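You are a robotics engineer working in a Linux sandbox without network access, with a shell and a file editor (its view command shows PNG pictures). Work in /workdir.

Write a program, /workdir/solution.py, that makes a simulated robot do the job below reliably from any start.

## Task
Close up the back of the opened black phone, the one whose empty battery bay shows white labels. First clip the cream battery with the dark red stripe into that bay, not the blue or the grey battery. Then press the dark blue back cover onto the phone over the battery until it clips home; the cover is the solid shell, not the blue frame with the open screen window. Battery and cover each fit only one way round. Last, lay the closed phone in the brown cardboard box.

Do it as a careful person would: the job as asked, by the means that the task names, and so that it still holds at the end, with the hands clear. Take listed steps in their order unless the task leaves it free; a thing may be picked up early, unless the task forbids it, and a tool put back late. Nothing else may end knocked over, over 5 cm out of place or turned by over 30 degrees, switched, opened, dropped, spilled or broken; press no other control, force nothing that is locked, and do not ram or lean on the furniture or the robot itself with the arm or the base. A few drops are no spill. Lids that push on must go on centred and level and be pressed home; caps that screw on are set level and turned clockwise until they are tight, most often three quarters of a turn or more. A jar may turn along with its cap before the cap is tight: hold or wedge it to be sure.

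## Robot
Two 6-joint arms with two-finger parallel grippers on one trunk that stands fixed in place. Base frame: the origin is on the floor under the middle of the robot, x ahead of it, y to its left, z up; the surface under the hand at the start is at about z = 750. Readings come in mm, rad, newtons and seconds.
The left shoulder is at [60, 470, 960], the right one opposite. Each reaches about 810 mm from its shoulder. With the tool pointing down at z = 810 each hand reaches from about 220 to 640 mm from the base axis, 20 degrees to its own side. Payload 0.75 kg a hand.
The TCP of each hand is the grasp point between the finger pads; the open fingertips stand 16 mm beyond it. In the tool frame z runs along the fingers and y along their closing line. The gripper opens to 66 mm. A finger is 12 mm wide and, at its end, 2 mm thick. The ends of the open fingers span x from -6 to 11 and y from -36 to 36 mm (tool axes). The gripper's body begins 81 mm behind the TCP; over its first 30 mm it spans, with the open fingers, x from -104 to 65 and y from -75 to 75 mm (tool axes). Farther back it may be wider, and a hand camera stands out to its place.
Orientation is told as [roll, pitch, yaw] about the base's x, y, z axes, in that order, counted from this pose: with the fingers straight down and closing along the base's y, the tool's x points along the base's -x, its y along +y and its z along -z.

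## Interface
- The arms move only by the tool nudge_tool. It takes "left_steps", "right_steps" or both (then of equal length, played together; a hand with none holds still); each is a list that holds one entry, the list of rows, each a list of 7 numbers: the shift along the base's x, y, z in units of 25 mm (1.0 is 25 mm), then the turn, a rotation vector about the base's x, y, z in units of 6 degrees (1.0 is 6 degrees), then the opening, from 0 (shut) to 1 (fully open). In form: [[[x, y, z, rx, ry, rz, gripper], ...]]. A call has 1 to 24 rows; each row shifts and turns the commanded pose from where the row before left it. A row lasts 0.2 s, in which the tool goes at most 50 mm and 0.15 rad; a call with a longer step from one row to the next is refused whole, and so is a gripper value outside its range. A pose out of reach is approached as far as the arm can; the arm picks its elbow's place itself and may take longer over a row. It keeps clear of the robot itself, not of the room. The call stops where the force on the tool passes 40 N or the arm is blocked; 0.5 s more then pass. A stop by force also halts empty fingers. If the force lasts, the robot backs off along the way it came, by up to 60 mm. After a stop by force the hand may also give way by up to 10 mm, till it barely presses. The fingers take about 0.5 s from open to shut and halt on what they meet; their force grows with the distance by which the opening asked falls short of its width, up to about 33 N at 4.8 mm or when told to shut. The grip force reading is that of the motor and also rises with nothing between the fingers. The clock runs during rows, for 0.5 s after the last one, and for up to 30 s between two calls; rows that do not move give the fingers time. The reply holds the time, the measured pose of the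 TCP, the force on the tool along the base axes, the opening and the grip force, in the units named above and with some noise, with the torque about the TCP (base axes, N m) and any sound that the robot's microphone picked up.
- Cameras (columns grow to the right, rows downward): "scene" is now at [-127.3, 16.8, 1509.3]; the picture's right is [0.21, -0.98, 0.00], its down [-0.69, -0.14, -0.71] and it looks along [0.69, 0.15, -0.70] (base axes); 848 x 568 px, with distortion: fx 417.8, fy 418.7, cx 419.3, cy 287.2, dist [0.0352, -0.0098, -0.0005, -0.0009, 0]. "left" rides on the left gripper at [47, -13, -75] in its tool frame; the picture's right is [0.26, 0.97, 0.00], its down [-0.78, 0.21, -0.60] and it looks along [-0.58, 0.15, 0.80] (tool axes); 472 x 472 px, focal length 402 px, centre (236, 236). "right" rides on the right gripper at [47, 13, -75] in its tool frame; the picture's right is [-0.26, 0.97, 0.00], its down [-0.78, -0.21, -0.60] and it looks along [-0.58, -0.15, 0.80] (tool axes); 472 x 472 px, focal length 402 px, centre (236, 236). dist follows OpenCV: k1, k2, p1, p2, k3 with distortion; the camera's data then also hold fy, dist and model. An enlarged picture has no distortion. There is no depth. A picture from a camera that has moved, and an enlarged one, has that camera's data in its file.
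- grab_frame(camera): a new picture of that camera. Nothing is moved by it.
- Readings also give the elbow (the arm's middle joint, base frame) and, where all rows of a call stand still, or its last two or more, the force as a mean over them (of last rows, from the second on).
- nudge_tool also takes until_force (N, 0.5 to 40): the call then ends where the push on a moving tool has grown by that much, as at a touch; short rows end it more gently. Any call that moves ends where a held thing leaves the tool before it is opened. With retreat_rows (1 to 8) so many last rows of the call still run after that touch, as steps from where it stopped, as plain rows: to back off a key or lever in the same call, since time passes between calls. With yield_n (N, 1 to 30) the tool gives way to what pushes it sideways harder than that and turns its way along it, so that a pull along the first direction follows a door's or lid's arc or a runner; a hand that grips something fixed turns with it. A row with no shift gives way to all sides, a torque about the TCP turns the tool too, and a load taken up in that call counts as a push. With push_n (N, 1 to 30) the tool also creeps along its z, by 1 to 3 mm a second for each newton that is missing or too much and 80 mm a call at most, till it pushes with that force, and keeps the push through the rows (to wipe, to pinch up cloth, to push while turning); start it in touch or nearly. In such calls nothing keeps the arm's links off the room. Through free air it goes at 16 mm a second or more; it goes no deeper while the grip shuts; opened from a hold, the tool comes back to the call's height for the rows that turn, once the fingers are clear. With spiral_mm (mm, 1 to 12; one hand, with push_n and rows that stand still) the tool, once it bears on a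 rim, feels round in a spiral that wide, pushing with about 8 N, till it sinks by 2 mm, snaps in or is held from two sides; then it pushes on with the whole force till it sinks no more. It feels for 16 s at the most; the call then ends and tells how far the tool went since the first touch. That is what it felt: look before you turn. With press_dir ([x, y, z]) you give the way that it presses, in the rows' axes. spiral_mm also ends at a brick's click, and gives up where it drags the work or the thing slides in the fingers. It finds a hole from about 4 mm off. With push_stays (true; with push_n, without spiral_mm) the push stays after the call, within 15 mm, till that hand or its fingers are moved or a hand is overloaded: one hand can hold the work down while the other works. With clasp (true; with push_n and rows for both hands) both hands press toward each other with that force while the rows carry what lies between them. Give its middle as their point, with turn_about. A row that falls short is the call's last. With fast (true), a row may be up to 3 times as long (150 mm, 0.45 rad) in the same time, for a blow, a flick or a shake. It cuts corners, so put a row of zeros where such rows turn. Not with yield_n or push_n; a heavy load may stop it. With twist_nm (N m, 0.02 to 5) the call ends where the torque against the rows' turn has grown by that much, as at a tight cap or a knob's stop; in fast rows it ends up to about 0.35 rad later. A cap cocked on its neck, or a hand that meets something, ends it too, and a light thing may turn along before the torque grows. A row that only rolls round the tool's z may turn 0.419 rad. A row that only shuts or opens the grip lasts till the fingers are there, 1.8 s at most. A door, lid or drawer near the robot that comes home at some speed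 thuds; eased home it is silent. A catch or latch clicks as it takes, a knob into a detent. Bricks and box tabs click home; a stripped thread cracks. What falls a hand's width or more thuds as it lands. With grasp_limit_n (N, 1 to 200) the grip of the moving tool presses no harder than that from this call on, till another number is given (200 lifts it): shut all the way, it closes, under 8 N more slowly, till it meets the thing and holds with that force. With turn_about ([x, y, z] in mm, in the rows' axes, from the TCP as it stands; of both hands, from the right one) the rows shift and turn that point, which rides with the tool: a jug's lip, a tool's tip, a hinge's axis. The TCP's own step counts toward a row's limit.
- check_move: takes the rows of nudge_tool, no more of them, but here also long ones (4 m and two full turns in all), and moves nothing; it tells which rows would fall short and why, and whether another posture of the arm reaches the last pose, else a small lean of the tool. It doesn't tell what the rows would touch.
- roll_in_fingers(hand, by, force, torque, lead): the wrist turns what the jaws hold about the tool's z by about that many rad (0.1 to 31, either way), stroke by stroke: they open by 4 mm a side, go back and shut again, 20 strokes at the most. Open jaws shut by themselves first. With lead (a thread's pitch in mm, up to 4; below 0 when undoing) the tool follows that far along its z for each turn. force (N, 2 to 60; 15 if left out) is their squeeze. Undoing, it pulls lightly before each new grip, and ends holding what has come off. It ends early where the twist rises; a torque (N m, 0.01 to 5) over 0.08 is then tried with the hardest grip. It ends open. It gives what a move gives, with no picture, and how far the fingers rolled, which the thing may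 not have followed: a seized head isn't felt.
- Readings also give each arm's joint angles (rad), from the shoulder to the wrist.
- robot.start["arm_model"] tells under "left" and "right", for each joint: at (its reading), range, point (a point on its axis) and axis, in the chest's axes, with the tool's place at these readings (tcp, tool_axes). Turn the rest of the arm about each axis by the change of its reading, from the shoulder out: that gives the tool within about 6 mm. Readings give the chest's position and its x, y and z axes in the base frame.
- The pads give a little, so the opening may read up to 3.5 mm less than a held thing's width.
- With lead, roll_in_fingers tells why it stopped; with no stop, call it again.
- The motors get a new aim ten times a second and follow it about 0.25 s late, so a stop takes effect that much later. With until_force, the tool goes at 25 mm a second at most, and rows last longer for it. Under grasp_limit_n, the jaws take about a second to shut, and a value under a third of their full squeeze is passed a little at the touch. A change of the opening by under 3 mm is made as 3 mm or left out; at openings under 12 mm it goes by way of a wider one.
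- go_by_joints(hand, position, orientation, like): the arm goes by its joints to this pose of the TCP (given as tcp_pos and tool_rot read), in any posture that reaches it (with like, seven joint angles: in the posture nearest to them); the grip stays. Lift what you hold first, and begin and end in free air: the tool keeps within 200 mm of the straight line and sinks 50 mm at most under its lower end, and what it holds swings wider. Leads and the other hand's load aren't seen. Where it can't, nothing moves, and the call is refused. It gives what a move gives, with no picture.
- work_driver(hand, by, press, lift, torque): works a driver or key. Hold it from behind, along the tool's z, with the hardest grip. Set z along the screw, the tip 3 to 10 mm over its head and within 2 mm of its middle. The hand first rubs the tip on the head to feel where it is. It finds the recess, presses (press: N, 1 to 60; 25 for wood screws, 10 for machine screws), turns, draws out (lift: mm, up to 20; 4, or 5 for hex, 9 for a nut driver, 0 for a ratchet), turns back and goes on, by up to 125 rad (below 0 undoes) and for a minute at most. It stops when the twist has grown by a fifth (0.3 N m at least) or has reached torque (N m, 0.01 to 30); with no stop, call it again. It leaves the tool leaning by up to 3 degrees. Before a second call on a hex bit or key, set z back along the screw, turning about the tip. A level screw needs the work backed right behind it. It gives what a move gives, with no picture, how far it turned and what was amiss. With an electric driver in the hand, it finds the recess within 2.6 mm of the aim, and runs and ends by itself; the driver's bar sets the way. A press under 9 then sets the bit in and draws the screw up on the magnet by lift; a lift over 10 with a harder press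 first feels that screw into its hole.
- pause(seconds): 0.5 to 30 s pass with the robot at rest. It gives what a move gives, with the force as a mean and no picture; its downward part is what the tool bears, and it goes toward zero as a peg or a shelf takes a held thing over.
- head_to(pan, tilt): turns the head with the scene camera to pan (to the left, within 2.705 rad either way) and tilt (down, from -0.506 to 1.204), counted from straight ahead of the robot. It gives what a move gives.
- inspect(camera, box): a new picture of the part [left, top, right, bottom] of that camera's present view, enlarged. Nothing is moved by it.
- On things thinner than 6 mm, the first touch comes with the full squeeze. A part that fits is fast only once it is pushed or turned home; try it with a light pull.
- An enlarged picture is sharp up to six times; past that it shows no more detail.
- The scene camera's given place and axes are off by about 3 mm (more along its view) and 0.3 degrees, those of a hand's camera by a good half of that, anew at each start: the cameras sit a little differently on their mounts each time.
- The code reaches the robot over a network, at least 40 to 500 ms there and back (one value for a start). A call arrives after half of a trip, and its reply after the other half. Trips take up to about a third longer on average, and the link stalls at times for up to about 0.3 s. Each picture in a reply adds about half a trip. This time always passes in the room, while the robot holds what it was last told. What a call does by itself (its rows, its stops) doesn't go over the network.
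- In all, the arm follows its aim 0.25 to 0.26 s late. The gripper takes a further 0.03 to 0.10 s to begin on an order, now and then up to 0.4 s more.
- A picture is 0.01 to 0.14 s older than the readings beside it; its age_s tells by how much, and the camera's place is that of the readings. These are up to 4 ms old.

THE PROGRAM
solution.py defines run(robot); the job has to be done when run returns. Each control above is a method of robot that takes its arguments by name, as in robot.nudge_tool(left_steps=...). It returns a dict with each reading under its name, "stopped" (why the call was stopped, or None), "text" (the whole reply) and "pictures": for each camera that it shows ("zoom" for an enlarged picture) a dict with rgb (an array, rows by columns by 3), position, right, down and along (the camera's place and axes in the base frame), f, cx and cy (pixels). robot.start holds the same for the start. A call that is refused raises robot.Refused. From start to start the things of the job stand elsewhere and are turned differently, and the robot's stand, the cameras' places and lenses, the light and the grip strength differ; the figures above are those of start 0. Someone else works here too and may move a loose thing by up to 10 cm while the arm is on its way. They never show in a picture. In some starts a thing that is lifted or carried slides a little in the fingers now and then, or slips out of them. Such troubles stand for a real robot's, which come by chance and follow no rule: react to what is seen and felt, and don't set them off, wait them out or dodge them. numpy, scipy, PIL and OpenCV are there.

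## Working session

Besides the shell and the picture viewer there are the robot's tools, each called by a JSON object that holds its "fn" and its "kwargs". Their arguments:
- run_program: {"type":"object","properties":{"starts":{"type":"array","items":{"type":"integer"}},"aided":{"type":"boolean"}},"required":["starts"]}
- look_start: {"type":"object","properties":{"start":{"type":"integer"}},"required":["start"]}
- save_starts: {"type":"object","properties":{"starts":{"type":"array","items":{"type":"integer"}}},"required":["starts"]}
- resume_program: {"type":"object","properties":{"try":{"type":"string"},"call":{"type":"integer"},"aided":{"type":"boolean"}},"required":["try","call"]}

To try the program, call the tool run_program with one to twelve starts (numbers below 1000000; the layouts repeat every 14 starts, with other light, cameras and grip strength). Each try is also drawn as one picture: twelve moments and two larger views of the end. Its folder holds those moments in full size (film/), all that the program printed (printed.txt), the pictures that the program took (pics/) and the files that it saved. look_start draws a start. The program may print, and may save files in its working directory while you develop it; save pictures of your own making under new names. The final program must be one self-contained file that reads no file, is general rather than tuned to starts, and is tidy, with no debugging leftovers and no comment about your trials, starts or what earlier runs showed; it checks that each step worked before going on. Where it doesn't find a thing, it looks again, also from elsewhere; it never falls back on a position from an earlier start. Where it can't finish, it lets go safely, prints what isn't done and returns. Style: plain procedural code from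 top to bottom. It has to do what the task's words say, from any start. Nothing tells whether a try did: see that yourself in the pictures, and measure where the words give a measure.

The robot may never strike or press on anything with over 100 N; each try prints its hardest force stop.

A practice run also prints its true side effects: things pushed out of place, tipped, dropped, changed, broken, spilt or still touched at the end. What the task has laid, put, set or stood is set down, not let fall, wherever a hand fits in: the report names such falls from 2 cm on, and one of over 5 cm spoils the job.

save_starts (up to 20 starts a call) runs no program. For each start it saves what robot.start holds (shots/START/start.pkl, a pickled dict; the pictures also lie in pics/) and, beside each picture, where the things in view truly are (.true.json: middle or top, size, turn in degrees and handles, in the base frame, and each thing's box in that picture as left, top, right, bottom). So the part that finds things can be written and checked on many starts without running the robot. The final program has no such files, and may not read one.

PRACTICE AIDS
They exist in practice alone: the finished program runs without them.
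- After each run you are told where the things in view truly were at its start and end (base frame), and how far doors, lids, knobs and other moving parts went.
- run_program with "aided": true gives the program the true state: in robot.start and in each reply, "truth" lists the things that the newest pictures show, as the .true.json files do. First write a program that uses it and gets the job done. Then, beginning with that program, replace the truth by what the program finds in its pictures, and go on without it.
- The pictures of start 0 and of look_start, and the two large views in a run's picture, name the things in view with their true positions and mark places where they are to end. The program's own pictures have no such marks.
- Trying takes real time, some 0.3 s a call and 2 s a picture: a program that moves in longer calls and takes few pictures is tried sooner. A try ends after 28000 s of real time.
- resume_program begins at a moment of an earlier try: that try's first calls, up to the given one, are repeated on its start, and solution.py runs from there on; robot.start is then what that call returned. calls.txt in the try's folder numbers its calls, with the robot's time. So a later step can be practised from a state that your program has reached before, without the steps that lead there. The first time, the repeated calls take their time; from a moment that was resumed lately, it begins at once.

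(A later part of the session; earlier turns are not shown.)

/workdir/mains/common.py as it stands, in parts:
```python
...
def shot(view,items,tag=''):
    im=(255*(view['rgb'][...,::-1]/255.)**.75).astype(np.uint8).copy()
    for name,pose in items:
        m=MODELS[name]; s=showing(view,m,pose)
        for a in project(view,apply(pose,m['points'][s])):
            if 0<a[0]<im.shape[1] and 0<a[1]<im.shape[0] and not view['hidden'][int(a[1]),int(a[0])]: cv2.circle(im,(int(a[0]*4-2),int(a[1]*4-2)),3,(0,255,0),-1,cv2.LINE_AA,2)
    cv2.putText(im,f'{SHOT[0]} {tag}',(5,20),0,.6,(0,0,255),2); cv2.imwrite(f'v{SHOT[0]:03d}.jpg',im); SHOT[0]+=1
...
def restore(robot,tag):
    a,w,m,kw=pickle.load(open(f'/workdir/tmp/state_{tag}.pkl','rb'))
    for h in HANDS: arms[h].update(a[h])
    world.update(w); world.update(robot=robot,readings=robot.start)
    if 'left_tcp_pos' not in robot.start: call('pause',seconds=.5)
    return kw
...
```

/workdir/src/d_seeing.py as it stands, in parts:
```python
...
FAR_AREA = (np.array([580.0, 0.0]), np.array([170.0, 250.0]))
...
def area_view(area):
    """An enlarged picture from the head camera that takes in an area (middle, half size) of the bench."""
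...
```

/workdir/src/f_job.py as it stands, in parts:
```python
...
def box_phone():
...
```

```bash
cd /workdir && cat src/c_room.py src/d_seeing.py src/e_handling.py
```

```text
# ---------------------------------------------------------------- what stands where

def remember(name, pose):
    """Keep a thing's place as a block (pose of its top, size); the box is kept as its four walls."""
    if name == "box":
        for side in (-1, 1):
            world["bodies"][f"box end {side}"] = (pose @ shift(x=97.5 * side), np.array([5.0, 170, 60]))
            world["bodies"][f"box side {side}"] = (pose @ shift(y=82.5 * side), np.array([200.0, 5, 60]))
    else:
        world["bodies"][name.split()[-1]] = (pose, size_of(name))


def remember_stand(name, pose):
    """A part that lies level well above the bench has something under it."""
    length, width, height = size_of(name)
    if pose[2, 3] - height > BENCH + 20 and tilt_of(pose) < 4:
        world["bodies"][f"{name} stand"] = (level(pose) @ shift(z=-height), np.array([60, width + 4, 45]))


def forget(name):
    world["bodies"].pop(name.split()[-1], None)


def bodies_but(*names):
    return [body for name, body in world["bodies"].items() if name not in names]


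def clearance(points, bodies):
    """The least distance of the points (the last but one axis) from these blocks."""
    least = np.full(np.shape(points)[:-2], 1000.0)
    for pose, size in bodies:
        local = apply(inv(pose), points) + [0, 0, size[2] / 2]
        least = np.minimum(least, norm(np.maximum(abs(local) - size / 2, 0), axis=-1).min(axis=-1))
    return least


def outline(name):
    """Points round the lower edge of a thing."""
    length, width, height = size_of(name)
    return rim(-length / 2, length / 2, -width / 2, width / 2, 3, -height, 9)[:, :3]


def gripper_points(opening):
    """Points on the fingers and under the rail, the block and the camera of a gripper, in the tool's frame."""
    points = [[x, side * (opening / 2 + thickness), 16.4 - up] for up in range(0, 80, 10) for side in (-1, 1)
              for x in (-1.7 - 0.37 * up, 3.2, 8.1 + 0.3 * up) for thickness in (0, 2.5 + 0.455 * up)]
    for x0, x1, y, z in ((-30, 30, 75, -81), (-104, -42, 27, -92), (42, 65, 26, -66)):
        points += itertools.product(np.linspace(x0, x1, 6), np.linspace(-y, y, y // 5), [z])
    return np.array(points)


# ---------------------------------------------------------------- finding things

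FAR_OFF = [30, 30, 30, 6, 6, 10]
NEAR_BY = [10, 10, 8, 4, 4, 8]
ON_BENCH = [8, 8, 0.7, 0.4, 0.4, 6]
KNOWN = [1.5, 1.5, 1.5, 0.5, 0.5, 0.7]
IN_FINGERS = [6, 0.4, 4, 0.8, 8, 0.5]
NEAR_AREA = (np.array([350.0, 20.0]), np.array([140.0, 250.0]))
FAR_AREA = (np.array([580.0, 0.0]), np.array([170.0, 250.0]))
SIDE_AREAS = [(np.array([400.0, 380.0 * side]), np.array([200.0, 150.0])) for side in (1, -1)]
TIPPED = [turn(x=angle) for angle in (15, -15, 30, -30)] + [turn(y=angle) for angle in (12, -12, 25, -25)]


def merit_of(shares):
    return np.mean(list(shares.values()))


def area_view(area):
    """An enlarged picture from the head camera that takes in an area (middle, half size) of the bench."""
    middle, half = area
    corners = [[*(middle + (half + 30) * [x, y]), z] for x in (-1, 1) for y in (-1, 1) for z in (BENCH, BENCH + 50)]
    pixels = project(world["head"], corners)
    limit = np.array(world["head"]["rgb"].shape[1::-1])
    box = np.r_[np.clip(pixels.min(axis=0), 0, limit - 20), np.clip(pixels.max(axis=0), 20, limit)]
    picture = call("inspect", camera="scene", box=[int(edge) for edge in box])["pictures"]["zoom"]
    return view_of(picture, camera_pose(picture))


def hand_view(hand):
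    """A picture from the hand's camera, placed by the corrected pose of the tool, with the fingers masked."""
    arm = arms[hand]
    picture = call("grab_frame", camera=hand)["pictures"][hand]
    tool = camera_pose(picture) @ inv(arm["given mount"])
    tool = placed(tool[:3, 3], arm["skew"] @ tool)
    view = view_of(picture, tool @ arm["mount"])
    view["tool"] = tool
    for side in (-1, 1):
        hide(view, apply(tool, finger_corners(side, reading(hand, "opening"), 0.8)))
    return view


def calibrate(hand):
    """Find where the camera really sits on the hand from how it sees the open fingers."""
    arm = arms[hand]
    view = view_of(call("grab_frame", camera=hand)["pictures"][hand], arm["given mount"])
    fits = [fit(view, "open fingers", shift(z=depth), [3, 3, 3, 0.05, 0.05, 0.05], (5, 4, 3, 2, 1.2, 0.8, 0.5))
            for depth in (0, -3, 3)]
    fingers, shares = max(fits, key=lambda entry: merit_of(entry[1]))
    arm["mount"] = inv(fingers) @ arm["given mount"]
    log("calibrated", hand, merit_of(shares))
    return merit_of(shares) > 0.85


def colour_at(view, pose, xs, ys):
    spots = apply(pose, [[[x, y, 0] for x in np.linspace(*xs, 9)] for y in np.linspace(*ys, 9)])
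    return np.median(sample(view["rgb"], project(view, spots)).reshape(-1, 3), axis=0) + 1


def has_colours(view, name, pose):
    """Tell the cream battery with its red stripe, the blue cover and the black phone from things of like shape."""
    if name == "battery":
        cream, stripe = colour_at(view, pose, (-18, 24), (-4, 15)), colour_at(view, pose, (-20, 24), (-14, -8))
        return stripe[0] / stripe[1] > 1.12 * cream[0] / cream[1] and cream[1] > 1.15 * stripe[1]
    if name in ("cover", "closed phone"):
        shell = colour_at(view, pose, (-20, 50), (-20, 20))
        return shell[2] > 1.25 * shell[0]
    return True


def spot(view, name, area):
    """The pose of a thing that lies in the area, level or tipped, or None."""
    big = name == "box"
    middle = np.array([*area[0], BENCH + (60 if big else 22)])
    best, best_merit = None, 0.68
    for attitude in [np.eye(4)] + ([] if big else TIPPED):
        for guess in search(view, name, middle, area[1], np.arange(0, 360, 4), 4 if big else 2, 4, attitude):
            pose, shares = fit(view, name, guess, [10, 10, 4, 3, 3, 10] if big else FAR_OFF,
                               (10, 6, 4, 3, 2) if big else (4, 3, 2, 1.2, 0.8, 0.8))
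            if merit_of(shares) > best_merit and BENCH - 15 < pose[2, 3] < BENCH + 80 and has_colours(view, name, pose):
                best, best_merit = pose, merit_of(shares)
                note(view, name, pose, shares)
        if best_merit > 0.8:
            break
    return best


def locate(view, name, guess, loose, span):
    """The best fit of a thing in a hand's picture, from the guess, a search span mm round it, and shaken starts."""
    guesses = [guess]
    for rise in (0, -9, 9) if span else ():
        guesses += search(view, name, guess[:3, 3] + [0, 0, rise], (span, span), np.arange(-15, 16, 3), 1.5, 2,
                          placed([0, 0, 0], guess))
    fits = [(*fit(view, name, start, loose, (5, 4, 3, 2, 1.2, 0.8, 0.5)), start) for start in guesses]
    pose, shares, guess = max(fits, key=lambda entry: merit_of(entry[1]))
    sight = (pose[:3, 3] - view["pose"][:3, 3]) / norm(pose[:3, 3] - view["pose"][:3, 3])
    for shake in np.random.default_rng(0).normal(size=(24, 7)):
        if merit_of(shares) > 0.97:
            break
        jolt = shake[:6] * np.minimum(loose, 3) / 2
        start = shift(*sight * shake[6] * min(loose[2], 3)) @ pose @ shift(*jolt[:3]) @ turn(*jolt[3:])
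        other = fit(view, name, guess, loose, (2.5, 1.8, 1.2, 0.8, 0.5), start)
        if merit_of(other[1]) > merit_of(shares) + 0.02:
            pose, shares = other
    return pose, shares


def look(hand, name, guess, loose=NEAR_BY, span=0, held=None, least=0.6):
    """Where the hand's camera sees a thing, and the view; held is the name and grip of what blocks the view."""
    view = hand_view(hand)
    if held:
        hide(view, apply(view["tool"] @ held[1], corners_of(size_of(held[0]), 1.0)))
    pose, shares = locate(view, name, guess, loose, span)
    note(view, name, pose, shares, (guess, loose, span))
    if merit_of(shares) < least:
        raise Trouble(f"the {name} is not where the {hand} hand expects it")
    return pose, view


def learn_skew(hand, view, seen, lying):
    """Correct the tool's orientation so that a thing seen in the view lies as it is known to; gives its new pose."""
    change = shift(*view["tool"][:3, 3]) @ placed([0, 0, 0], lying @ inv(seen)) @ shift(*-view["tool"][:3, 3])
    arms[hand]["skew"] = placed([0, 0, 0], change) @ arms[hand]["skew"]
    return change @ seen


# ---------------------------------------------------------------- handling

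def grip_at(x, depth, turned=False, lean=0.0):
    """The tool's pose in a thing's frame, with the fingertips astride it at x and depth mm under its top."""
    return shift(x, 0, -depth) @ turn(z=180 * turned) @ turn(y=lean) @ shift(3.2, 0, 16.4) @ DOWN


def outward(hand, pose):
    way = pose[:2, 3] - [60, 470 * SIDE[hand]]
    return way / norm(way)


def before(hand, goal, height):
    """A pose on the slanting way down to goal, along which no joint has to turn back."""
    x, y = outward(hand, goal)
    return shift(*height * np.array([-0.35 * x - 0.2 * y * SIDE[hand], -0.35 * y + 0.2 * x * SIDE[hand]])) @ goal @ shift(z=-height)


def set_opening(hand, opening):
    arms[hand]["opening"] = min(opening, FULL_OPEN)
    play(hand, still_rows(hand, 2))


def rise(hand, height, pace=10.0):
    move(hand, shift(z=height) @ tool_pose(hand), pace)


def park(hand):
    """Take the empty hand up and out of the head camera's view."""
    rest = shift(250, SIDE[hand] * 330, 960) @ DOWN
    if norm(tool_pose(hand)[:3, 3] - rest[:3, 3]) > 40:
        if tool_pose(hand)[2, 3] < BENCH + 90:
            rise(hand, BENCH + 110 - tool_pose(hand)[2, 3], 20)
        move(hand, rest, 35)


def lookouts(name):
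    """Views in which to seek a thing, each with its area: with the head first, then with each hand from above."""
    for area in [FAR_AREA, NEAR_AREA] if name == "box" else [NEAR_AREA, FAR_AREA]:
        yield area_view(area), area
    for area in SIDE_AREAS:
        yield area_view(area), area
    for hand in HANDS:
        set_opening(hand, FULL_OPEN)
        for x in (180, 320):
            move(hand, shift(x, SIDE[hand] * 90, 960) @ DOWN, 35)
            yield hand_view(hand), (np.array([x + 80.0, SIDE[hand] * 90]), np.array([130.0, 130.0]))
        park(hand)


def find(name):
    """Seek a thing with both hands out of the way."""
    for hand in HANDS:
        park(hand)
    for view, area in lookouts(name):
        pose = spot(view, name, area)
        if pose is not None:
            remember(name, pose)
            return pose
    raise Trouble(f"the {name} is nowhere to be seen")


def choose_grip(name, pose, goal, depth, hands, turns):
    """The hand and grip that bring a thing from pose to goal with the fingers clear; the first listed are preferred."""
    length, width, _ = size_of(name)
    others = bodies_but(name.split()[-1], f"{name} stand")
    options = []
    for hand, turned, x in itertools.product(hands, turns, length * np.array([0, -0.12, 0.12, -0.25, 0.25])):
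        grip = grip_at(x, depth, turned)
        stops = [joints_for(hand, stop) for stop in (pose @ grip, before(hand, pose @ grip, 45), shift(z=5) @ goal @ grip)]
        if all(stop is not None for stop in stops):
            room = clearance(apply(pose @ grip, gripper_points(min(width + 15, FULL_OPEN))), others)
            cost = 4 * hands.index(hand) + 2 * abs(stops[2][5] - stops[0][5]) + 0.15 * abs(x) + 2 * max(0, 10 - room)
            options.append((cost, hand, grip))
    if not options:
        raise Trouble(f"no hand reaches the {name}")
    return min(options, key=lambda option: option[0])[1:]


def sight(hand, name, pose, tool):
    """Bring the open hand to the pose tool and find there a thing that lies about at pose."""
    set_opening(hand, size_of(name)[1] + 15)
    if tool_pose(hand)[2, 3] < BENCH + 70:
        rise(hand, BENCH + 85 - tool_pose(hand)[2, 3], 20)
    move(hand, tool, 30)
    seen, view = look(hand, name, pose, span=25)
    if name not in PARTS and tilt_of(pose) < 3 and tilt_of(seen) < 8:
        return learn_skew(hand, view, seen, level(pose))
    return seen


def pick_up(hand, name, pose, grip, tolerance):
    """Take a thing that lies about at pose; tolerance is how far (x, y, z) the fingers may be off the grip."""
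    pose = sight(hand, name, pose, before(hand, pose @ grip, 45) @ shift(x=max(0, size_of(name)[0] / 2 - 35)))
    for _ in range(6):
        for height in (22, 9, 0):
            move(hand, before(hand, pose @ grip, height), 5)
            pose, view = look(hand, name, pose)
        miss = (inv(pose) @ view["tool"] @ inv(grip))[:3, 3]
        log("miss", miss)
        if np.all(abs(miss) < tolerance):
            break
        move(hand, before(hand, pose @ grip, 35), 10)
    else:
        raise Trouble(f"the fingers do not come to the right place at the {name}")
    arms[hand].update(load=name, held=inv(shift(miss[0], 0, miss[2]) @ grip), source=pose)
    forget(name)
    set_opening(hand, 0)
    if abs(reading(hand, "opening") + 1 - size_of(name)[1]) > 3.5:
        raise Trouble(f"the fingers missed the {name}")
    rise(hand, 16, 6)
    return in_hand(hand)


def in_hand(hand):
    """Measure anew how the load sits in the fingers: its pose in the tool's frame."""
    arm = arms[hand]
    if reading(hand, "opening") < size_of(arm["load"])[1] - 5:
        raise Trouble(f"the {arm['load']} has slipped out of the fingers")
    pose, view = look(hand, arm["load"], tool_pose(hand) @ arm["held"], IN_FINGERS)
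    arm["held"] = inv(view["tool"]) @ pose
    return arm["held"]


def carry(hand, goal):
    """Bring the tool with its load to goal, no higher than it takes to clear what stands in the way."""
    arm = arms[hand]
    way = [joints_now(hand)] + way_to(hand, goal, 16)
    points = np.vstack([apply(arm["held"], outline(arm["load"])), gripper_points(reading(hand, "opening"))])
    heights = np.arange(0, 130, 4)
    needs = []
    for angles in way:
        pose = forward(hand, angles)[0]
        lifted = apply(placed(pose[:3, 3], arm["skew"] @ pose), points) + heights[:, None, None] * [0, 0, 1]
        blocked = (clearance(lifted, bodies_but()) < 11) | (lifted[..., 2].min(axis=1) < BENCH + 11)
        needs.append(heights[blocked].max(initial=-4) + 4)
    steps = np.arange(len(way))
    lifts = (needs - 12 * np.maximum(abs(steps[:, None] - steps) - 1, 0)).max(axis=1)
    log("lifts", lifts)
    stops = [(way[0], lift) for lift in range(12, lifts[0], 12)] + list(zip(way, lifts))
    stops += [(way[-1], lift) for lift in range(0, lifts[-1], 12)[::-1]]
    follow(hand, [moved_to(hand, angles, forward(hand, angles)[0][:3, 3] + [0, 0, lift]) for angles, lift in stops])
    return in_hand(hand)


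def press(hand, most):
    """Bear down until something snaps or the hand stands with a push of most newtons, then ease off."""
    snaps = world["snaps"]
    for _ in range(25):
        height = tool_pose(hand)[2, 3]
        push = bear_down(hand, 3.0)
        log("press", reading(hand, "contact_force"), tool_pose(hand)[:3, 3])
        standing = height - tool_pose(hand)[2, 3] < 1.0
        if (push >= most and standing) or norm(reading(hand, "contact_force")) > 33 or world["snaps"] > snaps:
            break
    ease_off(hand)


def let_go(hand):
    set_opening(hand, reading(hand, "opening") + 12)
    arms[hand]["load"] = None
    rise(hand, 24, 8)


def set_down(hand, place):
    """Lay the load down at place."""
    held = carry(hand, before(hand, place @ inv(arms[hand]["held"]), 18))
    move(hand, before(hand, place @ inv(held), 3), 5)
    press(hand, 8)
    let_go(hand)
```

```bash
cd /workdir && cat src/f_job.py; echo ------; cat mains/common.py; echo -----; cat mains/flow2.py; echo ----; cat lib.py; echo ----; cat t_box.py; cat build.sh last.sh shots.py; ls runs
```

```text
# ---------------------------------------------------------------- the job

WORK_PLACE = shift(285, 0, BENCH + 10.5) @ turn(z=-90)
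BOX_DEPTH = 7.0
# fits: 1 goes into the phone, -1 goes over it. tilt: roll and pitch while a corner is tucked in, with dip to go.
PARTS = {
    "battery": {"phone": "phone", "home": BATTERY_HOME, "fits": 1, "hands": ("right", "left"), "turned": True,
                "depth": 2.8, "tolerance": (3, 2.5, 0.9), "tilt": (10, 11), "dip": 1.3,
                "stops": ((-14, -8, 30), (-9, -5.5, 18), (-6, -4, 10))},
    "cover": {"phone": "loaded phone", "home": COVER_HOME, "fits": -1, "hands": ("left", "right"), "turned": False,
              "depth": 5.0, "tolerance": (4, 3, 1.3), "tilt": (8, 3.2), "dip": 0.8,
              "stops": ((-50, -35, 24), (-26, -19, 18), (-9, -8, 11))},
}


def room_at(name, place):
    """How much room the phone and the open fingers round it would have at place."""
    points = np.vstack([outline(name), apply(grip_at(10, 6), gripper_points(FULL_OPEN))])
    return clearance(apply(place, points), bodies_but("phone"))


def lay_out_phone(name, phone):
    """Put the phone crosswise on a free spot that both hands reach well; gives its pose."""
    places = [shift(x, y) @ WORK_PLACE for x in range(-20, 41, 10) for y in range(-50, 51, 10)]
    place = max(places, key=lambda entry: min(room_at(name, entry), 35) - 0.3 * norm(entry[:3, 3] - WORK_PLACE[:3, 3]))
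    hand, grip = choose_grip(name, phone, place, 6, ("right", "left"), (False, True))
    log("lay out", hand, place[:3, 3], grip[:3, 3])
    pick_up(hand, name, phone, grip, (5, 3, 2))
    place[2, 3] = arms[hand]["source"][2, 3]
    set_down(hand, place)
    phone, _ = look(hand, name, place, span=15)
    remember(name, phone)
    return phone


def tuck_poses(hand, name, phone):
    """Poses of a leaning part in the phone's frame: on its way down, with one corner dipped in, and drawn to both walls.

    The strokes lead away from the shoulder, as the way down does.
    """
    part = PARTS[name]
    ways = np.where(outward(hand, phone) @ phone[:2, :2] < 0, -1, 1)
    sides = ways * part["fits"]
    corner = size_of(name) * [*sides / 2, -1]
    tilt = turn(y=sides[0] * part["tilt"][1]) @ turn(x=-sides[1] * part["tilt"][0])
    return [part["home"] @ shift(*corner + [x * ways[0], y * ways[1], z + part["dip"]]) @ tilt @ shift(*-corner)
            for x, y, z in (*part["stops"], (-3, -3, 0), (-3, 1.5, 0), (1.5, 1.5, 0))]


def rehearse(hand, name, phone, poses, grip):
    """Go the way down to the phone with the empty hand; gives the phone's pose as seen from each stop."""
    model = PARTS[name]["phone"]
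    phone = sight(hand, model, phone, before(hand, phone @ poses[0] @ grip, 15))
    sightings = []
    for pose in poses[:3]:
        move(hand, phone @ pose @ grip, 5)
        phone, _ = look(hand, model, phone)
        sightings.append(phone)
    remember("phone", phone)
    return sightings


def tuck_in(hand, name, poses, sightings):
    """Put the held part in its place on the phone and let go; gives the phone's pose."""
    arm, model = arms[hand], PARTS[name]["phone"]

    def rel(tag):
        p, v = look(hand, "plain phone", phone, KNOWN, 0, (name, arm["held"]), 0) if name == "battery" else (phone, hand_view(hand))
        log(tag, "off plan", desc(inv(phone @ pose) @ v["tool"] @ arm["held"]), "phone moved", desc(inv(phone) @ p), reading(hand, "contact_force"))

    carry(hand, sightings[0] @ poses[0] @ inv(arm["held"]))
    seen, _ = look(hand, model, sightings[0], ON_BENCH, 25, (name, arm["held"]))
    moved = seen @ inv(sightings[0])
    log("moved", desc(inv(sightings[0]) @ seen))
    for pose, sighting in zip(poses[1:3], sightings[1:]):
        move(hand, moved @ sighting @ pose @ inv(arm["held"]), 5)
        in_hand(hand)
        seen, _ = look(hand, "plain phone", moved @ sighting, KNOWN, held=(name, arm["held"]), least=0)
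        moved = seen @ inv(sighting)
        log("moved", desc(inv(sighting) @ seen))
    phone = moved @ sightings[-1]
    for pose in poses[3:]:
        move(hand, phone @ pose @ inv(arm["held"]), 3)
        rel("")
    let_go(hand)
    return phone


def press_home(hand, name, pose):
    """Press on a part that lies in its place on the phone until it is heard to clip in."""
    snaps = world["snaps"]
    set_opening(hand, 14)
    for x in size_of(name)[0] * np.array([0, 0.28, -0.2]):
        grip = grip_at(x, 0, PARTS[name]["turned"])
        move(hand, before(hand, pose @ grip, 18), 10)
        move(hand, before(hand, pose @ grip, 2), 5)
        press(hand, 28)
        rise(hand, 20, 8)
        if world["snaps"] > snaps:
            return
    raise Trouble(f"the {name} does not clip in")


def fit_part(name):
    part = PARTS[name]
    pose = find(name)
    phone = find(part["phone"])
    if norm(phone[:2, 3] - WORK_PLACE[:2, 3]) > 60 or norm(rotvec(phone @ inv(WORK_PLACE))) > 0.2 or room_at("phone", phone) < 15:
        phone = lay_out_phone(part["phone"], phone)
    hand, grip = choose_grip(name, pose, phone @ part["home"], part["depth"], part["hands"], (part["turned"],))
    park(HANDS[1 - HANDS.index(hand)])
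    poses = tuck_poses(hand, name, phone)
    sightings = rehearse(hand, name, phone, poses, grip)
    pick_up(hand, name, pose, grip, part["tolerance"])
    phone = tuck_in(hand, name, poses, sightings)
    pose, _ = look(hand, name, phone @ part["home"], span=8)
    log("lies", desc(inv(phone @ part["home"]) @ pose))
    press_home(hand, name, level(pose))
    set_opening(hand, FULL_OPEN)
    pose, _ = look(hand, name, pose, span=8)
    log("lies", desc(inv(phone @ part["home"]) @ pose))
    forget(name)


def plan_laying(box):
    """The hand, the place in the box, and the offset and lean of the grip that lay the phone there with room all round."""
    walls = [body for name, body in world["bodies"].items() if name.startswith("box")]
    spots = apply(box, [[x, y, -46] for x in range(-32, 33, 8) for y in range(-32, 33, 8)])
    options = []
    for hand, offset, lean, swing in itertools.product(HANDS, (0, 15, 30), range(10, 44, 3), range(9, 70, 8)):
        back = -outward(hand, box)
        place = placed([0, 0, 0], box) @ turn(z=np.degrees(np.arctan2(back[1], back[0])) + SIDE[hand] * swing - yaw_of(box))
        tool = place @ grip_at(offset, BOX_DEPTH, lean=lean)
        reached = spots[norm((spots + apply(tool, [0, 0, -200]))[:, :2] - [60, 470 * SIDE[hand]], axis=1) < 594]
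        phone_room = clearance(apply(place, outline("closed phone")) + reached[:, None], walls)
        hand_room = clearance(apply(tool, gripper_points(60)) + reached[:, None], walls)
        costs = lean + 0.15 * offset + 0.05 * swing + 8 * (hand == "right") + 2 * np.maximum(0, 24 - phone_room) \
            + 1.5 * np.maximum(0, 18 - hand_room)
        options += [(costs[index], hand, shift(*reached[index]) @ place, offset, lean)
                    for index in np.flatnonzero((phone_room > 11) & (hand_room > 5))]
    for _, hand, place, offset, lean in sorted(options, key=lambda option: option[0]):
        tool = place @ grip_at(offset, BOX_DEPTH, lean=lean)
        if all(joints_for(hand, shift(z=up) @ tool) is not None for up in (-5, 95)):
            return hand, place, offset, lean
    raise Trouble("no hand reaches into the box")


def box_phone():
    phone = find("closed phone")
    box = find("box")
    hand, place, offset, lean = plan_laying(box)
    tool = place @ grip_at(offset, BOX_DEPTH, lean=lean)
    log("laying", hand, desc(place), offset, lean)
    grips = [grip_at(offset, BOX_DEPTH), grip_at(-offset, BOX_DEPTH, turned=True)]
    grips = [grip for grip in grips if joints_for(hand, phone @ grip) is not None]
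    grip = min(grips, key=lambda entry: abs(joints_for(hand, phone @ entry)[5] - joints_for(hand, tool)[5]))
    pick_up(hand, "closed phone", phone, grip, (5, 3, 1.6))
    keep("held", box=box, place=place, lean=lean, hand=hand, grip=grip)
    carry(hand, shift(z=75 + (60 - offset) * np.sin(np.radians(lean))) @ tool)
    shot(area_view(FAR_AREA), [("box", box)])
    move(hand, shift(z=12 + (60 - offset) * np.sin(np.radians(lean))) @ tool, 12)
    for z in (20, 10, 0):
        move(hand, shift(z=z) @ tool, 4)
        log("held", desc(inv(in_hand(hand)) @ inv(grip)), reading(hand, "contact_force"), tool_pose(hand)[:3, 3] - tool[:3, 3])
    press(hand, 10)
    log("held", desc(inv(in_hand(hand)) @ inv(grip)), reading(hand, "contact_force"), tool_pose(hand)[:3, 3] - tool[:3, 3])
    pose = tool_pose(hand) @ arms[hand]["held"]
    let_go(hand)
    look(hand, "closed phone", pose)
    park(hand)


def begin(robot):
    world.update(robot=robot, readings=robot.start)
    for hand in HANDS:
        mount = inv(read_pose(hand)) @ camera_pose(robot.start["pictures"][hand])
        arms[hand].update({"skew": np.eye(4), "lead": np.zeros(6), "opening": FULL_OPEN, "load": None,
                           "given mount": mount, "mount": mount})
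    for hand in HANDS:
        park(hand)
    call("head_to", pan=0.0, tilt=1.0)
    picture = call("grab_frame", camera="scene")["pictures"]["scene"]
    world["head"] = view_of(picture, camera_pose(picture))
    for hand in HANDS:
        calibrate(hand)
    for name in PARTS:
        remember_stand(name, find(name))
    find("box")


def note(*arguments):
    pass


def log(*arguments):
    pass
------

import sys,pickle,os
def desc(p): return f"{p[:3,3].round(1)} rpy {Rotation.from_matrix(p[:3,:3]).as_euler('xyz',degrees=True).round(1)}"
def sh(s): return ' '.join(f'{k}:{v:.2f}' for k,v in sorted(s.items()))
def extra(r):
    return [l for l in r['text'].split('\n') if not l.startswith(('left_','right_','time','chest','head pan')) and 'joints allow' not in l]
NCALL=[0]
_call=call
def call(name,**a):
    r=_call(name,**a); NCALL[0]+=1
    if name in('nudge_tool','pause') and (extra(r) or r['stopped']): print('   #',NCALL[0],r['time'],r['stopped'],extra(r))
    return r
SHOT=[0]
def shot(view,items,tag=''):
    im=(255*(view['rgb'][...,::-1]/255.)**.75).astype(np.uint8).copy()
    for name,pose in items:
        m=MODELS[name]; s=showing(view,m,pose)
        for a in project(view,apply(pose,m['points'][s])):
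            if 0<a[0]<im.shape[1] and 0<a[1]<im.shape[0] and not view['hidden'][int(a[1]),int(a[0])]: cv2.circle(im,(int(a[0]*4-2),int(a[1]*4-2)),3,(0,255,0),-1,cv2.LINE_AA,2)
    cv2.putText(im,f'{SHOT[0]} {tag}',(5,20),0,.6,(0,0,255),2); cv2.imwrite(f'v{SHOT[0]:03d}.jpg',im); SHOT[0]+=1
def keep(tag,**kw):
    pickle.dump((arms,{k:v for k,v in world.items() if k not in('robot','readings')},world['robot'].start.get('arm_model'),kw),open(f'/workdir/tmp/state_{tag}.pkl','wb')); print('KEPT',tag,'call',NCALL[0])
def restore(robot,tag):
    a,w,m,kw=pickle.load(open(f'/workdir/tmp/state_{tag}.pkl','rb'))
    for h in HANDS: arms[h].update(a[h])
    world.update(w); world.update(robot=robot,readings=robot.start)
    if 'left_tcp_pos' not in robot.start: call('pause',seconds=.5)
    return kw
def note(view,name,pose,shares,args=None):
    pickle.dump((dict(view,rgb=view['rgb'].astype(np.uint8)),name,pose,args),open(f'w{SHOT[0]:03d}.pkl','wb'))
    print(f'  [{SHOT[0]}] #{NCALL[0]}',name,desc(pose),sh(shares)); shot(view,[(name,pose)],name)
def log(*a): print('  ',*a)
def run(robot):
    sys.stdout=open('out.txt','w',buffering=1); np.set_printoptions(suppress=True,linewidth=250,precision=1)
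    test(robot)
-----
def test(robot):
    begin(robot)
    fit_part('battery'); keep('bat')
    fit_part('cover'); keep('cov')
    for h in HANDS: park(h)
    v=area_view((np.array([285.,0]),np.array([30.,50]))); shot(v,[])
----
import glob,numpy as np,cv2,pickle,json,time
exec(''.join(open(f).read() for f in sorted(glob.glob('/workdir/src/[a-y]_*.py'))))
from mont import mont
np.set_printoptions(suppress=True,linewidth=200,precision=2)
def draw(view,items,gamma=.8,hidden=False):
    im=(255*(view['rgb'][...,::-1]/255.)**gamma).astype(np.uint8).copy()
    if hidden: im[view['hidden']>0,2]=120
    for name,pose in items:
        m=MODELS[name]; s=showing(view,m,pose)
        for a in project(view,apply(pose,m['points'][s])): cv2.circle(im,(int(a[0]*4-2),int(a[1]*4-2)),3,(0,255,0),-1,cv2.LINE_AA,2)
    return im
def desc(p): return f"{p[:3,3].round(1)} rpy {Rotation.from_matrix(p[:3,:3]).as_euler('xyz',degrees=True).round(1)}"
def sh(s): return {str(k):round(float(v),2) for k,v in s.items()}
def loadpic(f):
    j=json.load(open(f[:-4]+'.json')); j['rgb']=cv2.imread(f)[...,::-1].copy(); return j
def loadview(run,i):
    d=glob.glob(f'/workdir/runs/{run:03d}_*')[0] if isinstance(run,int) else run
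    v,name,pose,args=pickle.load(open(f'{d}/w{i:03d}.pkl','rb')); v['rgb']=v['rgb'].astype(np.float32); return v,name,pose,args
----
from lib import *
import types
L=pickle.load(open('tmp/layouts.pkl','rb'))
st=pickle.load(open('shots/0/start.pkl','rb')); world['robot']=types.SimpleNamespace(start=st)
for h in HANDS: arms[h]['skew']=np.eye(4)
B={0:(549,42,-176),1:(615,85,90),2:(557,-44,-10),3:(581,-29,102),4:(522,-28,76),5:(532,-66,85),6:(575,-22,-77),7:(554,12,-3),8:(574,-39,174),9:(557,-8,-63),10:(550,38,180),11:(594,-57,-21),12:(535,0,96),13:(506,11,-87),'far':(660,0,0),'far2':(680,-30,90)}
for k,(x,y,yaw) in B.items():
    box=shift(x,y,810)@turn(z=yaw); remember('box',box); t0=time.time()
    try: h,pl,off,lean=plan_laying(box)
    except Trouble as e: print(k,e); continue
    g=grip_at(off,BOX_DEPTH,lean=lean); W=bodies_but()
    print(k,h,off,lean,(inv(box)@pl)[:3,3].round(),round(yaw_of(pl)),'room',clearance(apply(pl,outline('closed phone')),W).round(),clearance(apply(pl@g,gripper_points(60)),W).round(),joints_for(h,pl@g),'bracket',apply(pl@g,[-104,0,-81]).round(),round(time.time()-t0,1))
#!/bin/bash
cd /workdir
if [ -n "$1" ]; then cat src/[a-y]_*.py mains/common.py "$@" > solution.py; else cat src/[a-z]_*.py > solution.py; fi
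python3 -m py_compile solution.py
#!/bin/bash
# prints out.txt of the newest run, makes tmp/a.png from the listed shots
cd /workdir; d=$(ls -d runs/* | tail -1); echo $d; cat $d/out.txt; tail -5 $d/printed.txt
import sys,glob
from mont import mont
d=sys.argv[1] if sys.argv[1]!='-' else sorted(glob.glob('runs/*'))[-1]
fs=sorted(glob.glob(d+'/v*.jpg'))
if len(sys.argv)>2: fs=[fs[int(i)] for i in sys.argv[2:]]
mont(fs,'tmp/a.png',min(4,len(fs)) if len(fs)!=6 else 3,350 if len(fs)>6 else 420)
002_start0
003_start0
004_start13
005_start3
006_start1
007_start10
007_start4
008_start2
009_start2
010_start2
011_start2
012_start14
012_start15
012_start16
012_start17
012_start18
012_start19
012_start20
013_start3
014_start3
015_start3
016_start3
017_start3
018_start17
019_start17
020_start17
021_start17
022_start17
023_start14
024_start14
025_start0
```

View /workdir/start0/pics/000_scene.png

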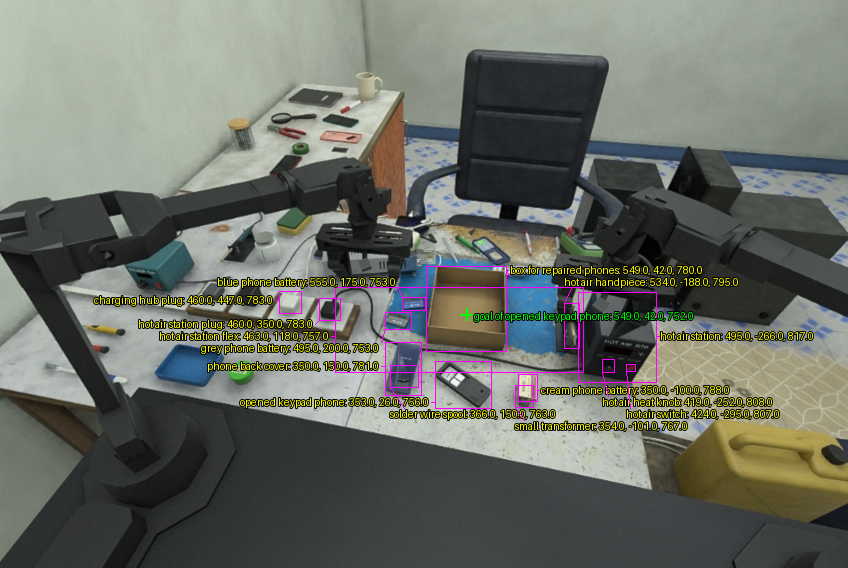

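```bash
cd /workdir && python3 - <<'E'
import re
s=open('src/f_job.py').read()
s=s.replace("range(10, 44, 3), range(9, 70, 8)):","range(10, 44, 3), range(-39, 70, 8)):")
s=s.replace("costs = lean + 0.15 * offset + 0.05 * swing + 8 * (hand == \"right\") + 2 * np.maximum(0, 24 - phone_room) \\\n            + 1.5 * np.maximum(0, 18 - hand_room)",
"costs = lean + 0.15 * offset + 0.05 * abs(swing) + 10 * (swing < 5) + 8 * (hand == \"right\") \\\n            + 2 * np.maximum(0, 24 - phone_room) + 2.5 * np.maximum(0, 18 - hand_room)")
open('src/f_job.py','w').write(s)
E
python3 t_box.py
cat > mains/box1.py <<'E'
def test(robot):
    restore(robot,'cov')
    box_phone()
    v=area_view(FAR_AREA); shot(v,[])
E
./build.sh mains/box1.py
```

```text
0 left 30 10 [  8.   0. -46.] 180 room 26.0 15.0 [ 0.81  1.16  0.6  -0.13  1.26 -2.31] bracket [389.  42. 834.] 4.4
1 left 0 28 [  0.   0. -46.] 178 room 20.0 18.0 [ 0.7   1.18  0.64 -0.37  0.96 -2.31] bracket [475.  89. 793.] 2.8
2 right 0 25 [ -8.   8. -46.] 180 room 25.0 15.0 [ 0.83  1.16  0.67 -0.37  1.05 -2.16] bracket [412. -34. 800.] 4.1
3 right 0 28 [ -0.  -0. -46.] -165 room 19.0 16.0 [ 0.78  1.17  0.66 -0.3   0.9  -2.49] bracket [446. -66. 793.] 3.1
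4 right 15 10 [ -8.   0. -46.] -105 room 27.0 18.0 [0.71 1.1  0.71 0.11 1.18 2.51] bracket [ 484. -168.  834.] 5.3
5 right 0 10 [-16.  -0. -46.] 172 room 19.0 20.0 [ 0.74  1.09  0.74 -0.15  1.2  -2.21] bracket [409. -64. 834.] 4.8
6 right 0 28 [  0.   0. -46.] -164 room 19.0 17.0 [ 0.79  1.17  0.66 -0.3   0.9  -2.49] bracket [440. -61. 793.] 3.4
7 left 15 25 [  0.  -8. -46.] 170 room 33.0 15.0 [ 0.86  1.17  0.64 -0.32  1.01 -2.33] bracket [403.  30. 800.] 4.2
8 right 0 28 [  8.  -8. -46.] -173 room 24.0 12.0 [ 0.81  1.15  0.69 -0.38  0.94 -2.28] bracket [428. -47. 793.] 3.4
9 right 0 25 [  0.   0. -46.] -154 room 20.0 21.0 [ 0.8   1.15  0.67 -0.18  0.91 -2.72] bracket [433. -68. 800.] 4.1
10 left 15 16 [  8.   0. -46.] 180 room 27.0 16.0 [ 0.82  1.15  0.63 -0.22  1.17 -2.26] bracket [397.  39. 821.] 4.5
11 right 0 25 [ -8.   0. -46.] -111 room 20.0 22.0 [0.59 1.17 0.63 0.29 0.99 2.41] bracket [ 536. -183.  800.] 2.9
12 left 0 25 [  8.  -8. -46.] 104 room 25.0 16.0 [0.68 1.16 0.66 0.31 0.99 2.37] bracket [508. 143. 800.] 5.3
13 left 15 10 [-16.   0. -46.] -177 room 20.0 18.0 [ 0.85  1.15  0.62 -0.14  1.27 -2.2 ] bracket [368.  19. 834.] 6.2
far no hand reaches into the box
far2 no hand reaches into the box
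```

```bash
cd /workdir && python3 - <<'E'
import json,glob
for k in (11,4,12):
    f=glob.glob(f'shots/{k}/pics/*scene*.true.json')[0]
    j=json.load(open(f))
    print(k)
    for t in (j if isinstance(j,list) else j.get('things',j)):
        print('  ',{a:b for a,b in t.items() if a not in('box','handles')})
E
ls shots/11/pics
```

```text
11
   {'name': 'opened keypad phone', 'centre': [358.0, -21.0, 756.0], 'size': [47.0, 114.0, 10.0], 'yaw': 92.0, 'tilt': 1, 'foot_top_z': [750.0, 761.0]}
   {'name': 'box for repaired phones', 'top': [593.0, -57.0, 758.0], 'size': [190.0, 160.0], 'yaw': -21.0}
   {'name': 'phone back cover', 'centre': [400.0, 100.0, 781.0], 'size': [52.0, 119.0, 7.0], 'yaw': 90.0, 'tilt': 0, 'foot_top_z': [777.0, 784.0]}
   {'name': 'solder wire spool', 'centre': [416.0, 100.0, 763.0], 'size': [57.0, 88.0, 27.0], 'yaw': 90.0, 'tilt': 0, 'foot_top_z': [750.0, 777.0]}
   {'name': 'cream phone battery', 'centre': [400.0, -150.0, 788.0], 'size': [34.0, 53.0, 5.0], 'yaw': 90.0, 'tilt': 0, 'foot_top_z': [785.0, 790.0]}
   {'name': 'small transformer', 'centre': [404.0, -151.0, 767.0], 'size': [31.0, 53.0, 35.0], 'yaw': 90.0, 'tilt': 0, 'foot_top_z': [750.0, 785.0]}
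   {'name': 'hot air station flex', 'centre': [513.0, 67.0, 758.0], 'corners': [[485.0, -265.0, 764.0], [485.0, -265.0, 764.0], [623.0, 274.0, 756.0], [543.0, 300.0, 794.0]], 'top_z': 794.0}
   {'name': 'grey phone battery', 'centre': [545.0, 150.0, 753.0], 'size': [34.0, 53.0, 5.0], 'yaw': 172.0, 'tilt': 0, 'foot_top_z': [750.0, 755.0]}
   {'name': 'hot air heat knob', 'centre': [469.0, -302.0, 808.0], 'moves': 'turns', 'axis': [1.0, 0.0, 0.0], 'pivot': [477.0, -302.0, 808.0], 'now': -0.0, 'shut_open': [-120.0, 120.0]}
   {'name': 'hot air station plug', 'centre': [510.0, 300.0, 783.0], 'size': [36.0, 40.0, 43.0], 'yaw': 90.0, 'tilt': 0, 'foot_top_z': [761.0, 804.0]}
   {'name': 'hot air switch', 'centre': [474.0, -345.0, 807.0], 'moves': 'turns', 'axis': [0.0, -1.0, 0.0], 'pivot': [477.0, -345.0, 808.0], 'now': 12.0, 'shut_open': [12.0, -12.0]}
   {'name': 'blue phone battery', 'centre': [605.0, 125.0, 753.0], 'size': [34.0, 53.0, 5.0], 'yaw': -160.0, 'tilt': 0, 'foot_top_z': [750.0, 755.0]}
   {'name': 'hot air station', 'centre': [545.0, -316.0, 817.0], 'size': [100.0, 136.0, 135.0], 'yaw': -90.0, 'tilt': 0, 'foot_top_z': [750.0, 885.0]}
   {'name': 'box for repaired phones', 'centre': [594.0, -57.0, 785.0], 'size': [200.0, 170.0, 60.0], 'yaw': -21.0, 'tilt': 3, 'foot_top_z': [750.0, 821.0]}
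   {'name': 'hot air handpiece', 'centre': [584.0, -238.0, 795.0], 'size': [184.0, 32.0, 32.0], 'yaw': -180.0, 'tilt': 15, 'foot_top_z': [756.0, 834.0]}
   {'name': 'green flux lid', 'centre': [330.0, 430.0, 771.0], 'size': [46.0, 46.0, 10.0], 'yaw': 90.0, 'tilt': 0, 'foot_top_z': [766.0, 776.0]}
4
   {'name': 'opened keypad phone', 'centre': [313.0, 2.0, 756.0], 'size': [47.0, 114.0, 10.0], 'yaw': 72.0, 'tilt': 1, 'foot_top_z': [750.0, 761.0]}
   {'name': 'box for repaired phones', 'top': [520.0, -27.0, 758.0], 'size': [190.0, 160.0], 'yaw': 76.0}
   {'name': 'cream phone battery', 'centre': [350.0, -100.0, 788.0], 'size': [34.0, 53.0, 5.0], 'yaw': 90.0, 'tilt': 0, 'foot_top_z': [785.0, 790.0]}
   {'name': 'phone back cover', 'centre': [350.0, 150.0, 781.0], 'size': [52.0, 119.0, 7.0], 'yaw': 90.0, 'tilt': 0, 'foot_top_z': [777.0, 784.0]}
   {'name': 'hot air heat knob', 'centre': [419.0, -252.0, 808.0], 'moves': 'turns', 'axis': [1.0, 0.0, 0.0], 'pivot': [427.0, -252.0, 808.0], 'now': -0.0, 'shut_open': [-120.0, 120.0]}
   {'name': 'small transformer', 'centre': [354.0, -101.0, 767.0], 'size': [31.0, 53.0, 35.0], 'yaw': 90.0, 'tilt': 0, 'foot_top_z': [750.0, 785.0]}
   {'name': 'solder wire spool', 'centre': [366.0, 150.0, 763.0], 'size': [57.0, 88.0, 27.0], 'yaw': 90.0, 'tilt': 0, 'foot_top_z': [750.0, 777.0]}
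   {'name': 'hot air switch', 'centre': [424.0, -295.0, 807.0], 'moves': 'turns', 'axis': [0.0, -1.0, 0.0], 'pivot': [427.0, -295.0, 808.0], 'now': 12.0, 'shut_open': [12.0, -12.0]}
   {'name': 'hot air station', 'centre': [495.0, -266.0, 817.0], 'size': [100.0, 136.0, 135.0], 'yaw': -90.0, 'tilt': 0, 'foot_top_z': [750.0, 885.0]}
   {'name': 'hot air station flex', 'centre': [462.0, 116.0, 758.0], 'corners': [[435.0, -215.0, 764.0], [435.0, -215.0, 764.0], [572.0, 323.0, 756.0], [493.0, 350.0, 794.0]], 'top_z': 794.0}
   {'name': 'hot air handpiece', 'centre': [534.0, -188.0, 795.0], 'size': [184.0, 32.0, 32.0], 'yaw': -180.0, 'tilt': 15, 'foot_top_z': [756.0, 834.0]}
   {'name': 'hot air station plug', 'centre': [460.0, 350.0, 783.0], 'size': [36.0, 40.0, 43.0], 'yaw': 90.0, 'tilt': 0, 'foot_top_z': [761.0, 804.0]}
   {'name': 'grey phone battery', 'centre': [495.0, 200.0, 753.0], 'size': [34.0, 53.0, 5.0], 'yaw': 172.0, 'tilt': 0, 'foot_top_z': [750.0, 755.0]}
   {'name': 'box for repaired phones', 'centre': [522.0, -28.0, 785.0], 'size': [200.0, 170.0, 60.0], 'yaw': 76.0, 'tilt': 4, 'foot_top_z': [750.0, 821.0]}
   {'name': 'hot air cradle', 'centre': [543.0, -188.0, 780.0], 'size': [44.0, 128.0, 60.0], 'yaw': 90.0, 'tilt': 0, 'foot_top_z': [750.0, 810.0]}
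   {'name': 'blue phone battery', 'centre': [555.0, 175.0, 753.0], 'size': [34.0, 53.0, 5.0], 'yaw': -160.0, 'tilt': 0, 'foot_top_z': [750.0, 755.0]}
12
   {'name': 'opened keypad phone', 'centre': [297.0, 64.0, 756.0], 'size': [47.0, 114.0, 10.0], 'yaw': 76.0, 'tilt': 1, 'foot_top_z': [750.0, 761.0]}
   {'name': 'box for repaired phones', 'top': [535.0, 0.0, 752.0], 'size': [190.0, 160.0], 'yaw': 96.0}
   {'name': 'phone back cover', 'centre': [350.0, 150.0, 781.0], 'size': [52.0, 119.0, 7.0], 'yaw': 90.0, 'tilt': 0, 'foot_top_z': [777.0, 784.0]}
   {'name': 'solder wire spool', 'centre': [366.0, 150.0, 763.0], 'size': [57.0, 88.0, 27.0], 'yaw': 90.0, 'tilt': 0, 'foot_top_z': [750.0, 777.0]}
   {'name': 'cream phone battery', 'centre': [350.0, -100.0, 788.0], 'size': [34.0, 53.0, 5.0], 'yaw': 90.0, 'tilt': 0, 'foot_top_z': [785.0, 790.0]}
   {'name': 'small transformer', 'centre': [354.0, -101.0, 767.0], 'size': [31.0, 53.0, 35.0], 'yaw': 90.0, 'tilt': 0, 'foot_top_z': [750.0, 785.0]}
   {'name': 'hot air station flex', 'centre': [463.0, 118.0, 757.0], 'corners': [[435.0, -215.0, 764.0], [435.0, -215.0, 764.0], [573.0, 324.0, 756.0], [493.0, 350.0, 794.0]], 'top_z': 794.0}
   {'name': 'hot air heat knob', 'centre': [419.0, -252.0, 808.0], 'moves': 'turns', 'axis': [1.0, 0.0, 0.0], 'pivot': [427.0, -252.0, 808.0], 'now': -0.0, 'shut_open': [-120.0, 120.0]}
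   {'name': 'grey phone battery', 'centre': [495.0, 200.0, 753.0], 'size': [34.0, 53.0, 5.0], 'yaw': 172.0, 'tilt': 0, 'foot_top_z': [750.0, 755.0]}
   {'name': 'hot air switch', 'centre': [424.0, -295.0, 807.0], 'moves': 'turns', 'axis': [0.0, -1.0, 0.0], 'pivot': [427.0, -295.0, 808.0], 'now': 12.0, 'shut_open': [12.0, -12.0]}
   {'name': 'hot air station plug', 'centre': [460.0, 350.0, 783.0], 'size': [36.0, 40.0, 43.0], 'yaw': 90.0, 'tilt': 0, 'foot_top_z': [761.0, 804.0]}
   {'name': 'hot air station', 'centre': [495.0, -266.0, 817.0], 'size': [100.0, 136.0, 135.0], 'yaw': -90.0, 'tilt': 0, 'foot_top_z': [750.0, 885.0]}
   {'name': 'blue phone battery', 'centre': [555.0, 175.0, 753.0], 'size': [34.0, 53.0, 5.0], 'yaw': -160.0, 'tilt': 0, 'foot_top_z': [750.0, 755.0]}
   {'name': 'box for repaired phones', 'centre': [535.0, 0.0, 780.0], 'size': [200.0, 170.0, 60.0], 'yaw': 96.0, 'tilt': 0, 'foot_top_z': [750.0, 810.0]}
   {'name': 'hot air handpiece', 'centre': [534.0, -188.0, 795.0], 'size': [184.0, 32.0, 32.0], 'yaw': -180.0, 'tilt': 15, 'foot_top_z': [756.0, 834.0]}
   {'name': 'charging hub plug', 'centre': [460.0, 447.0, 783.0], 'size': [36.0, 40.0, 43.0], 'yaw': 90.0, 'tilt': 0, 'foot_top_z': [761.0, 804.0]}
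000_left.json
000_left.png
000_left.true.json
000_right.json
000_right.png
000_right.true.json
000_scene.json
000_scene.png
000_scene.true.json
```

{"fn": "resume_program", "kwargs": {"try": "024_start14", "call": 132, "aided": true}}

```text
start 14: the program crashed; ended at 214 s after 20 calls; force stops 1, the hardest at 40 N; side effects: cover is still touched; picture: runs/026_start14/film.png
truly, at the start (base frame, mm): opened keypad phone middle [353.0, 26.0, 756.0], turned 151.0 degrees; box for repaired phones top [549.0, 42.0, 752.0], turned -176.0 degrees; cream phone battery middle [350.0, -100.0, 788.0], turned 90.0 degrees; phone back cover middle [350.0, 150.0, 781.0], turned 90.0 degrees; small transformer middle [355.0, -100.0, 767.0], turned 90.0 degrees; solder wire spool middle [365.0, 150.0, 763.0], turned 90.0 degrees; hot air heat knob middle [419.0, -252.0, 808.0], turned to -0.0 degrees (shut -120.0, open 120.0); hot air station flex middle [463.0, 118.0, 757.0]; hot air switch middle [424.0, -295.0, 807.0], turned to 12.0 degrees (shut 12.0, open -12.0); hot air station plug middle [460.0, 350.0, 783.0], turned 90.0 degrees; grey phone battery middle [495.0, 200.0, 753.0], turned 172.0 degrees; hot air station middle [495.0, -266.0, 817.0], turned -90.0 degrees; hot air handpiece middle [534.0, -188.0, 795.0], turned -180.0 degrees; blue phone battery middle [555.0, 175.0, 753.0], turned -160.0 degrees; box for repaired phones middle [549.0, 42.0, 780.0], turned -176.0 degrees; hot air cradle middle [543.0, -188.0, 780.0], turned 90.0 degrees
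truly, at the end (base frame, mm): opened keypad phone middle [536.0, 28.0, 794.0], turned -100.0 degrees; phone back cover middle [536.0, 29.0, 797.0], turned -100.0 degrees; box for repaired phones middle [549.0, 42.0, 780.0], turned -176.0 degrees; hot air station flex middle [463.0, 118.0, 757.0]; blue phone battery middle [555.0, 175.0, 753.0], turned -160.0 degrees; grey phone battery middle [495.0, 200.0, 753.0], turned 172.0 degrees; screen glue tube middle [717.0, -46.0, 758.0], turned 90.0 degrees; hot air handpiece middle [534.0, -188.0, 795.0], turned -180.0 degrees; solder wire spool middle [365.0, 150.0, 763.0], turned 90.0 degrees; hot air cradle middle [543.0, -188.0, 780.0], turned 90.0 degrees; small transformer middle [355.0, -100.0, 767.0], turned 90.0 degrees; glue cap middle [717.0, -107.0, 766.0], turned 90.0 degrees; hot air switch middle [424.0, -295.0, 807.0], turned to 12.0 degrees (shut 12.0, open -12.0); hot air heat knob middle [419.0, -252.0, 808.0], turned to -0.0 degrees (shut -120.0, open 120.0); cream socket adaptor middle [689.0, 233.0, 841.0], turned 80.0 degrees; phone front housing middle [796.0, 6.0, 755.0], turned 133.0 degrees
truly, parts that move: hot air heat knob turns from -120 (shut) to 120 (open) degrees: -0 at the start, -0 to -0 on the way, -0 at the end; hot air switch turns from 12 (shut) to -12 (open) degrees: 12 at the start, 12 to 12 on the way, 12 at the end
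Traceback (most recent call last):
  File "solution.py", line 1063, in run
    test(robot)
    ~~~~^^^^^^^
  File "solution.py", line 1066, in test
    box_phone()
    ~~~~~~~~~^^
  File "solution.py", line 993, in box_phone
    move(hand, shift(z=12 + (60 - offset) * np.sin(np.radians(lean))) @ tool, 12)
    ~~~~^^^^^^^^^^^^^^^^^^^^^^^^^^^^^^^^^^^^^^^^^^^^^^^^^^^^^^^^^^^^^^^^^^^^^^^^^
  File "solution.py", line 222, in move
    follow(hand, way_to(hand, goal, pace))
    ~~~~~~^^^^^^^^^^^^^^^^^^^^^^^^^^^^^^^^
  File "solution.py", line 216, in follow
    play(hand, rows_between(hand, commands) + still_rows(hand, 1))
    ~~~~^^^^^^^^^^^^^^^^^^^^^^^^^^^^^^^^^^^^^^^^^^^^^^^^^^^^^^^^^^
  File "solution.py", line 183, in play
    raise Trouble(f"the {hand} arm was stopped: {stopped}")
<run_path>.Trouble: the left arm was stopped: stopped in row 6 (left hand): the force on the tool passed its limit at 40 N (the readings are from after the stop); the commanded pose is now the measured one
```

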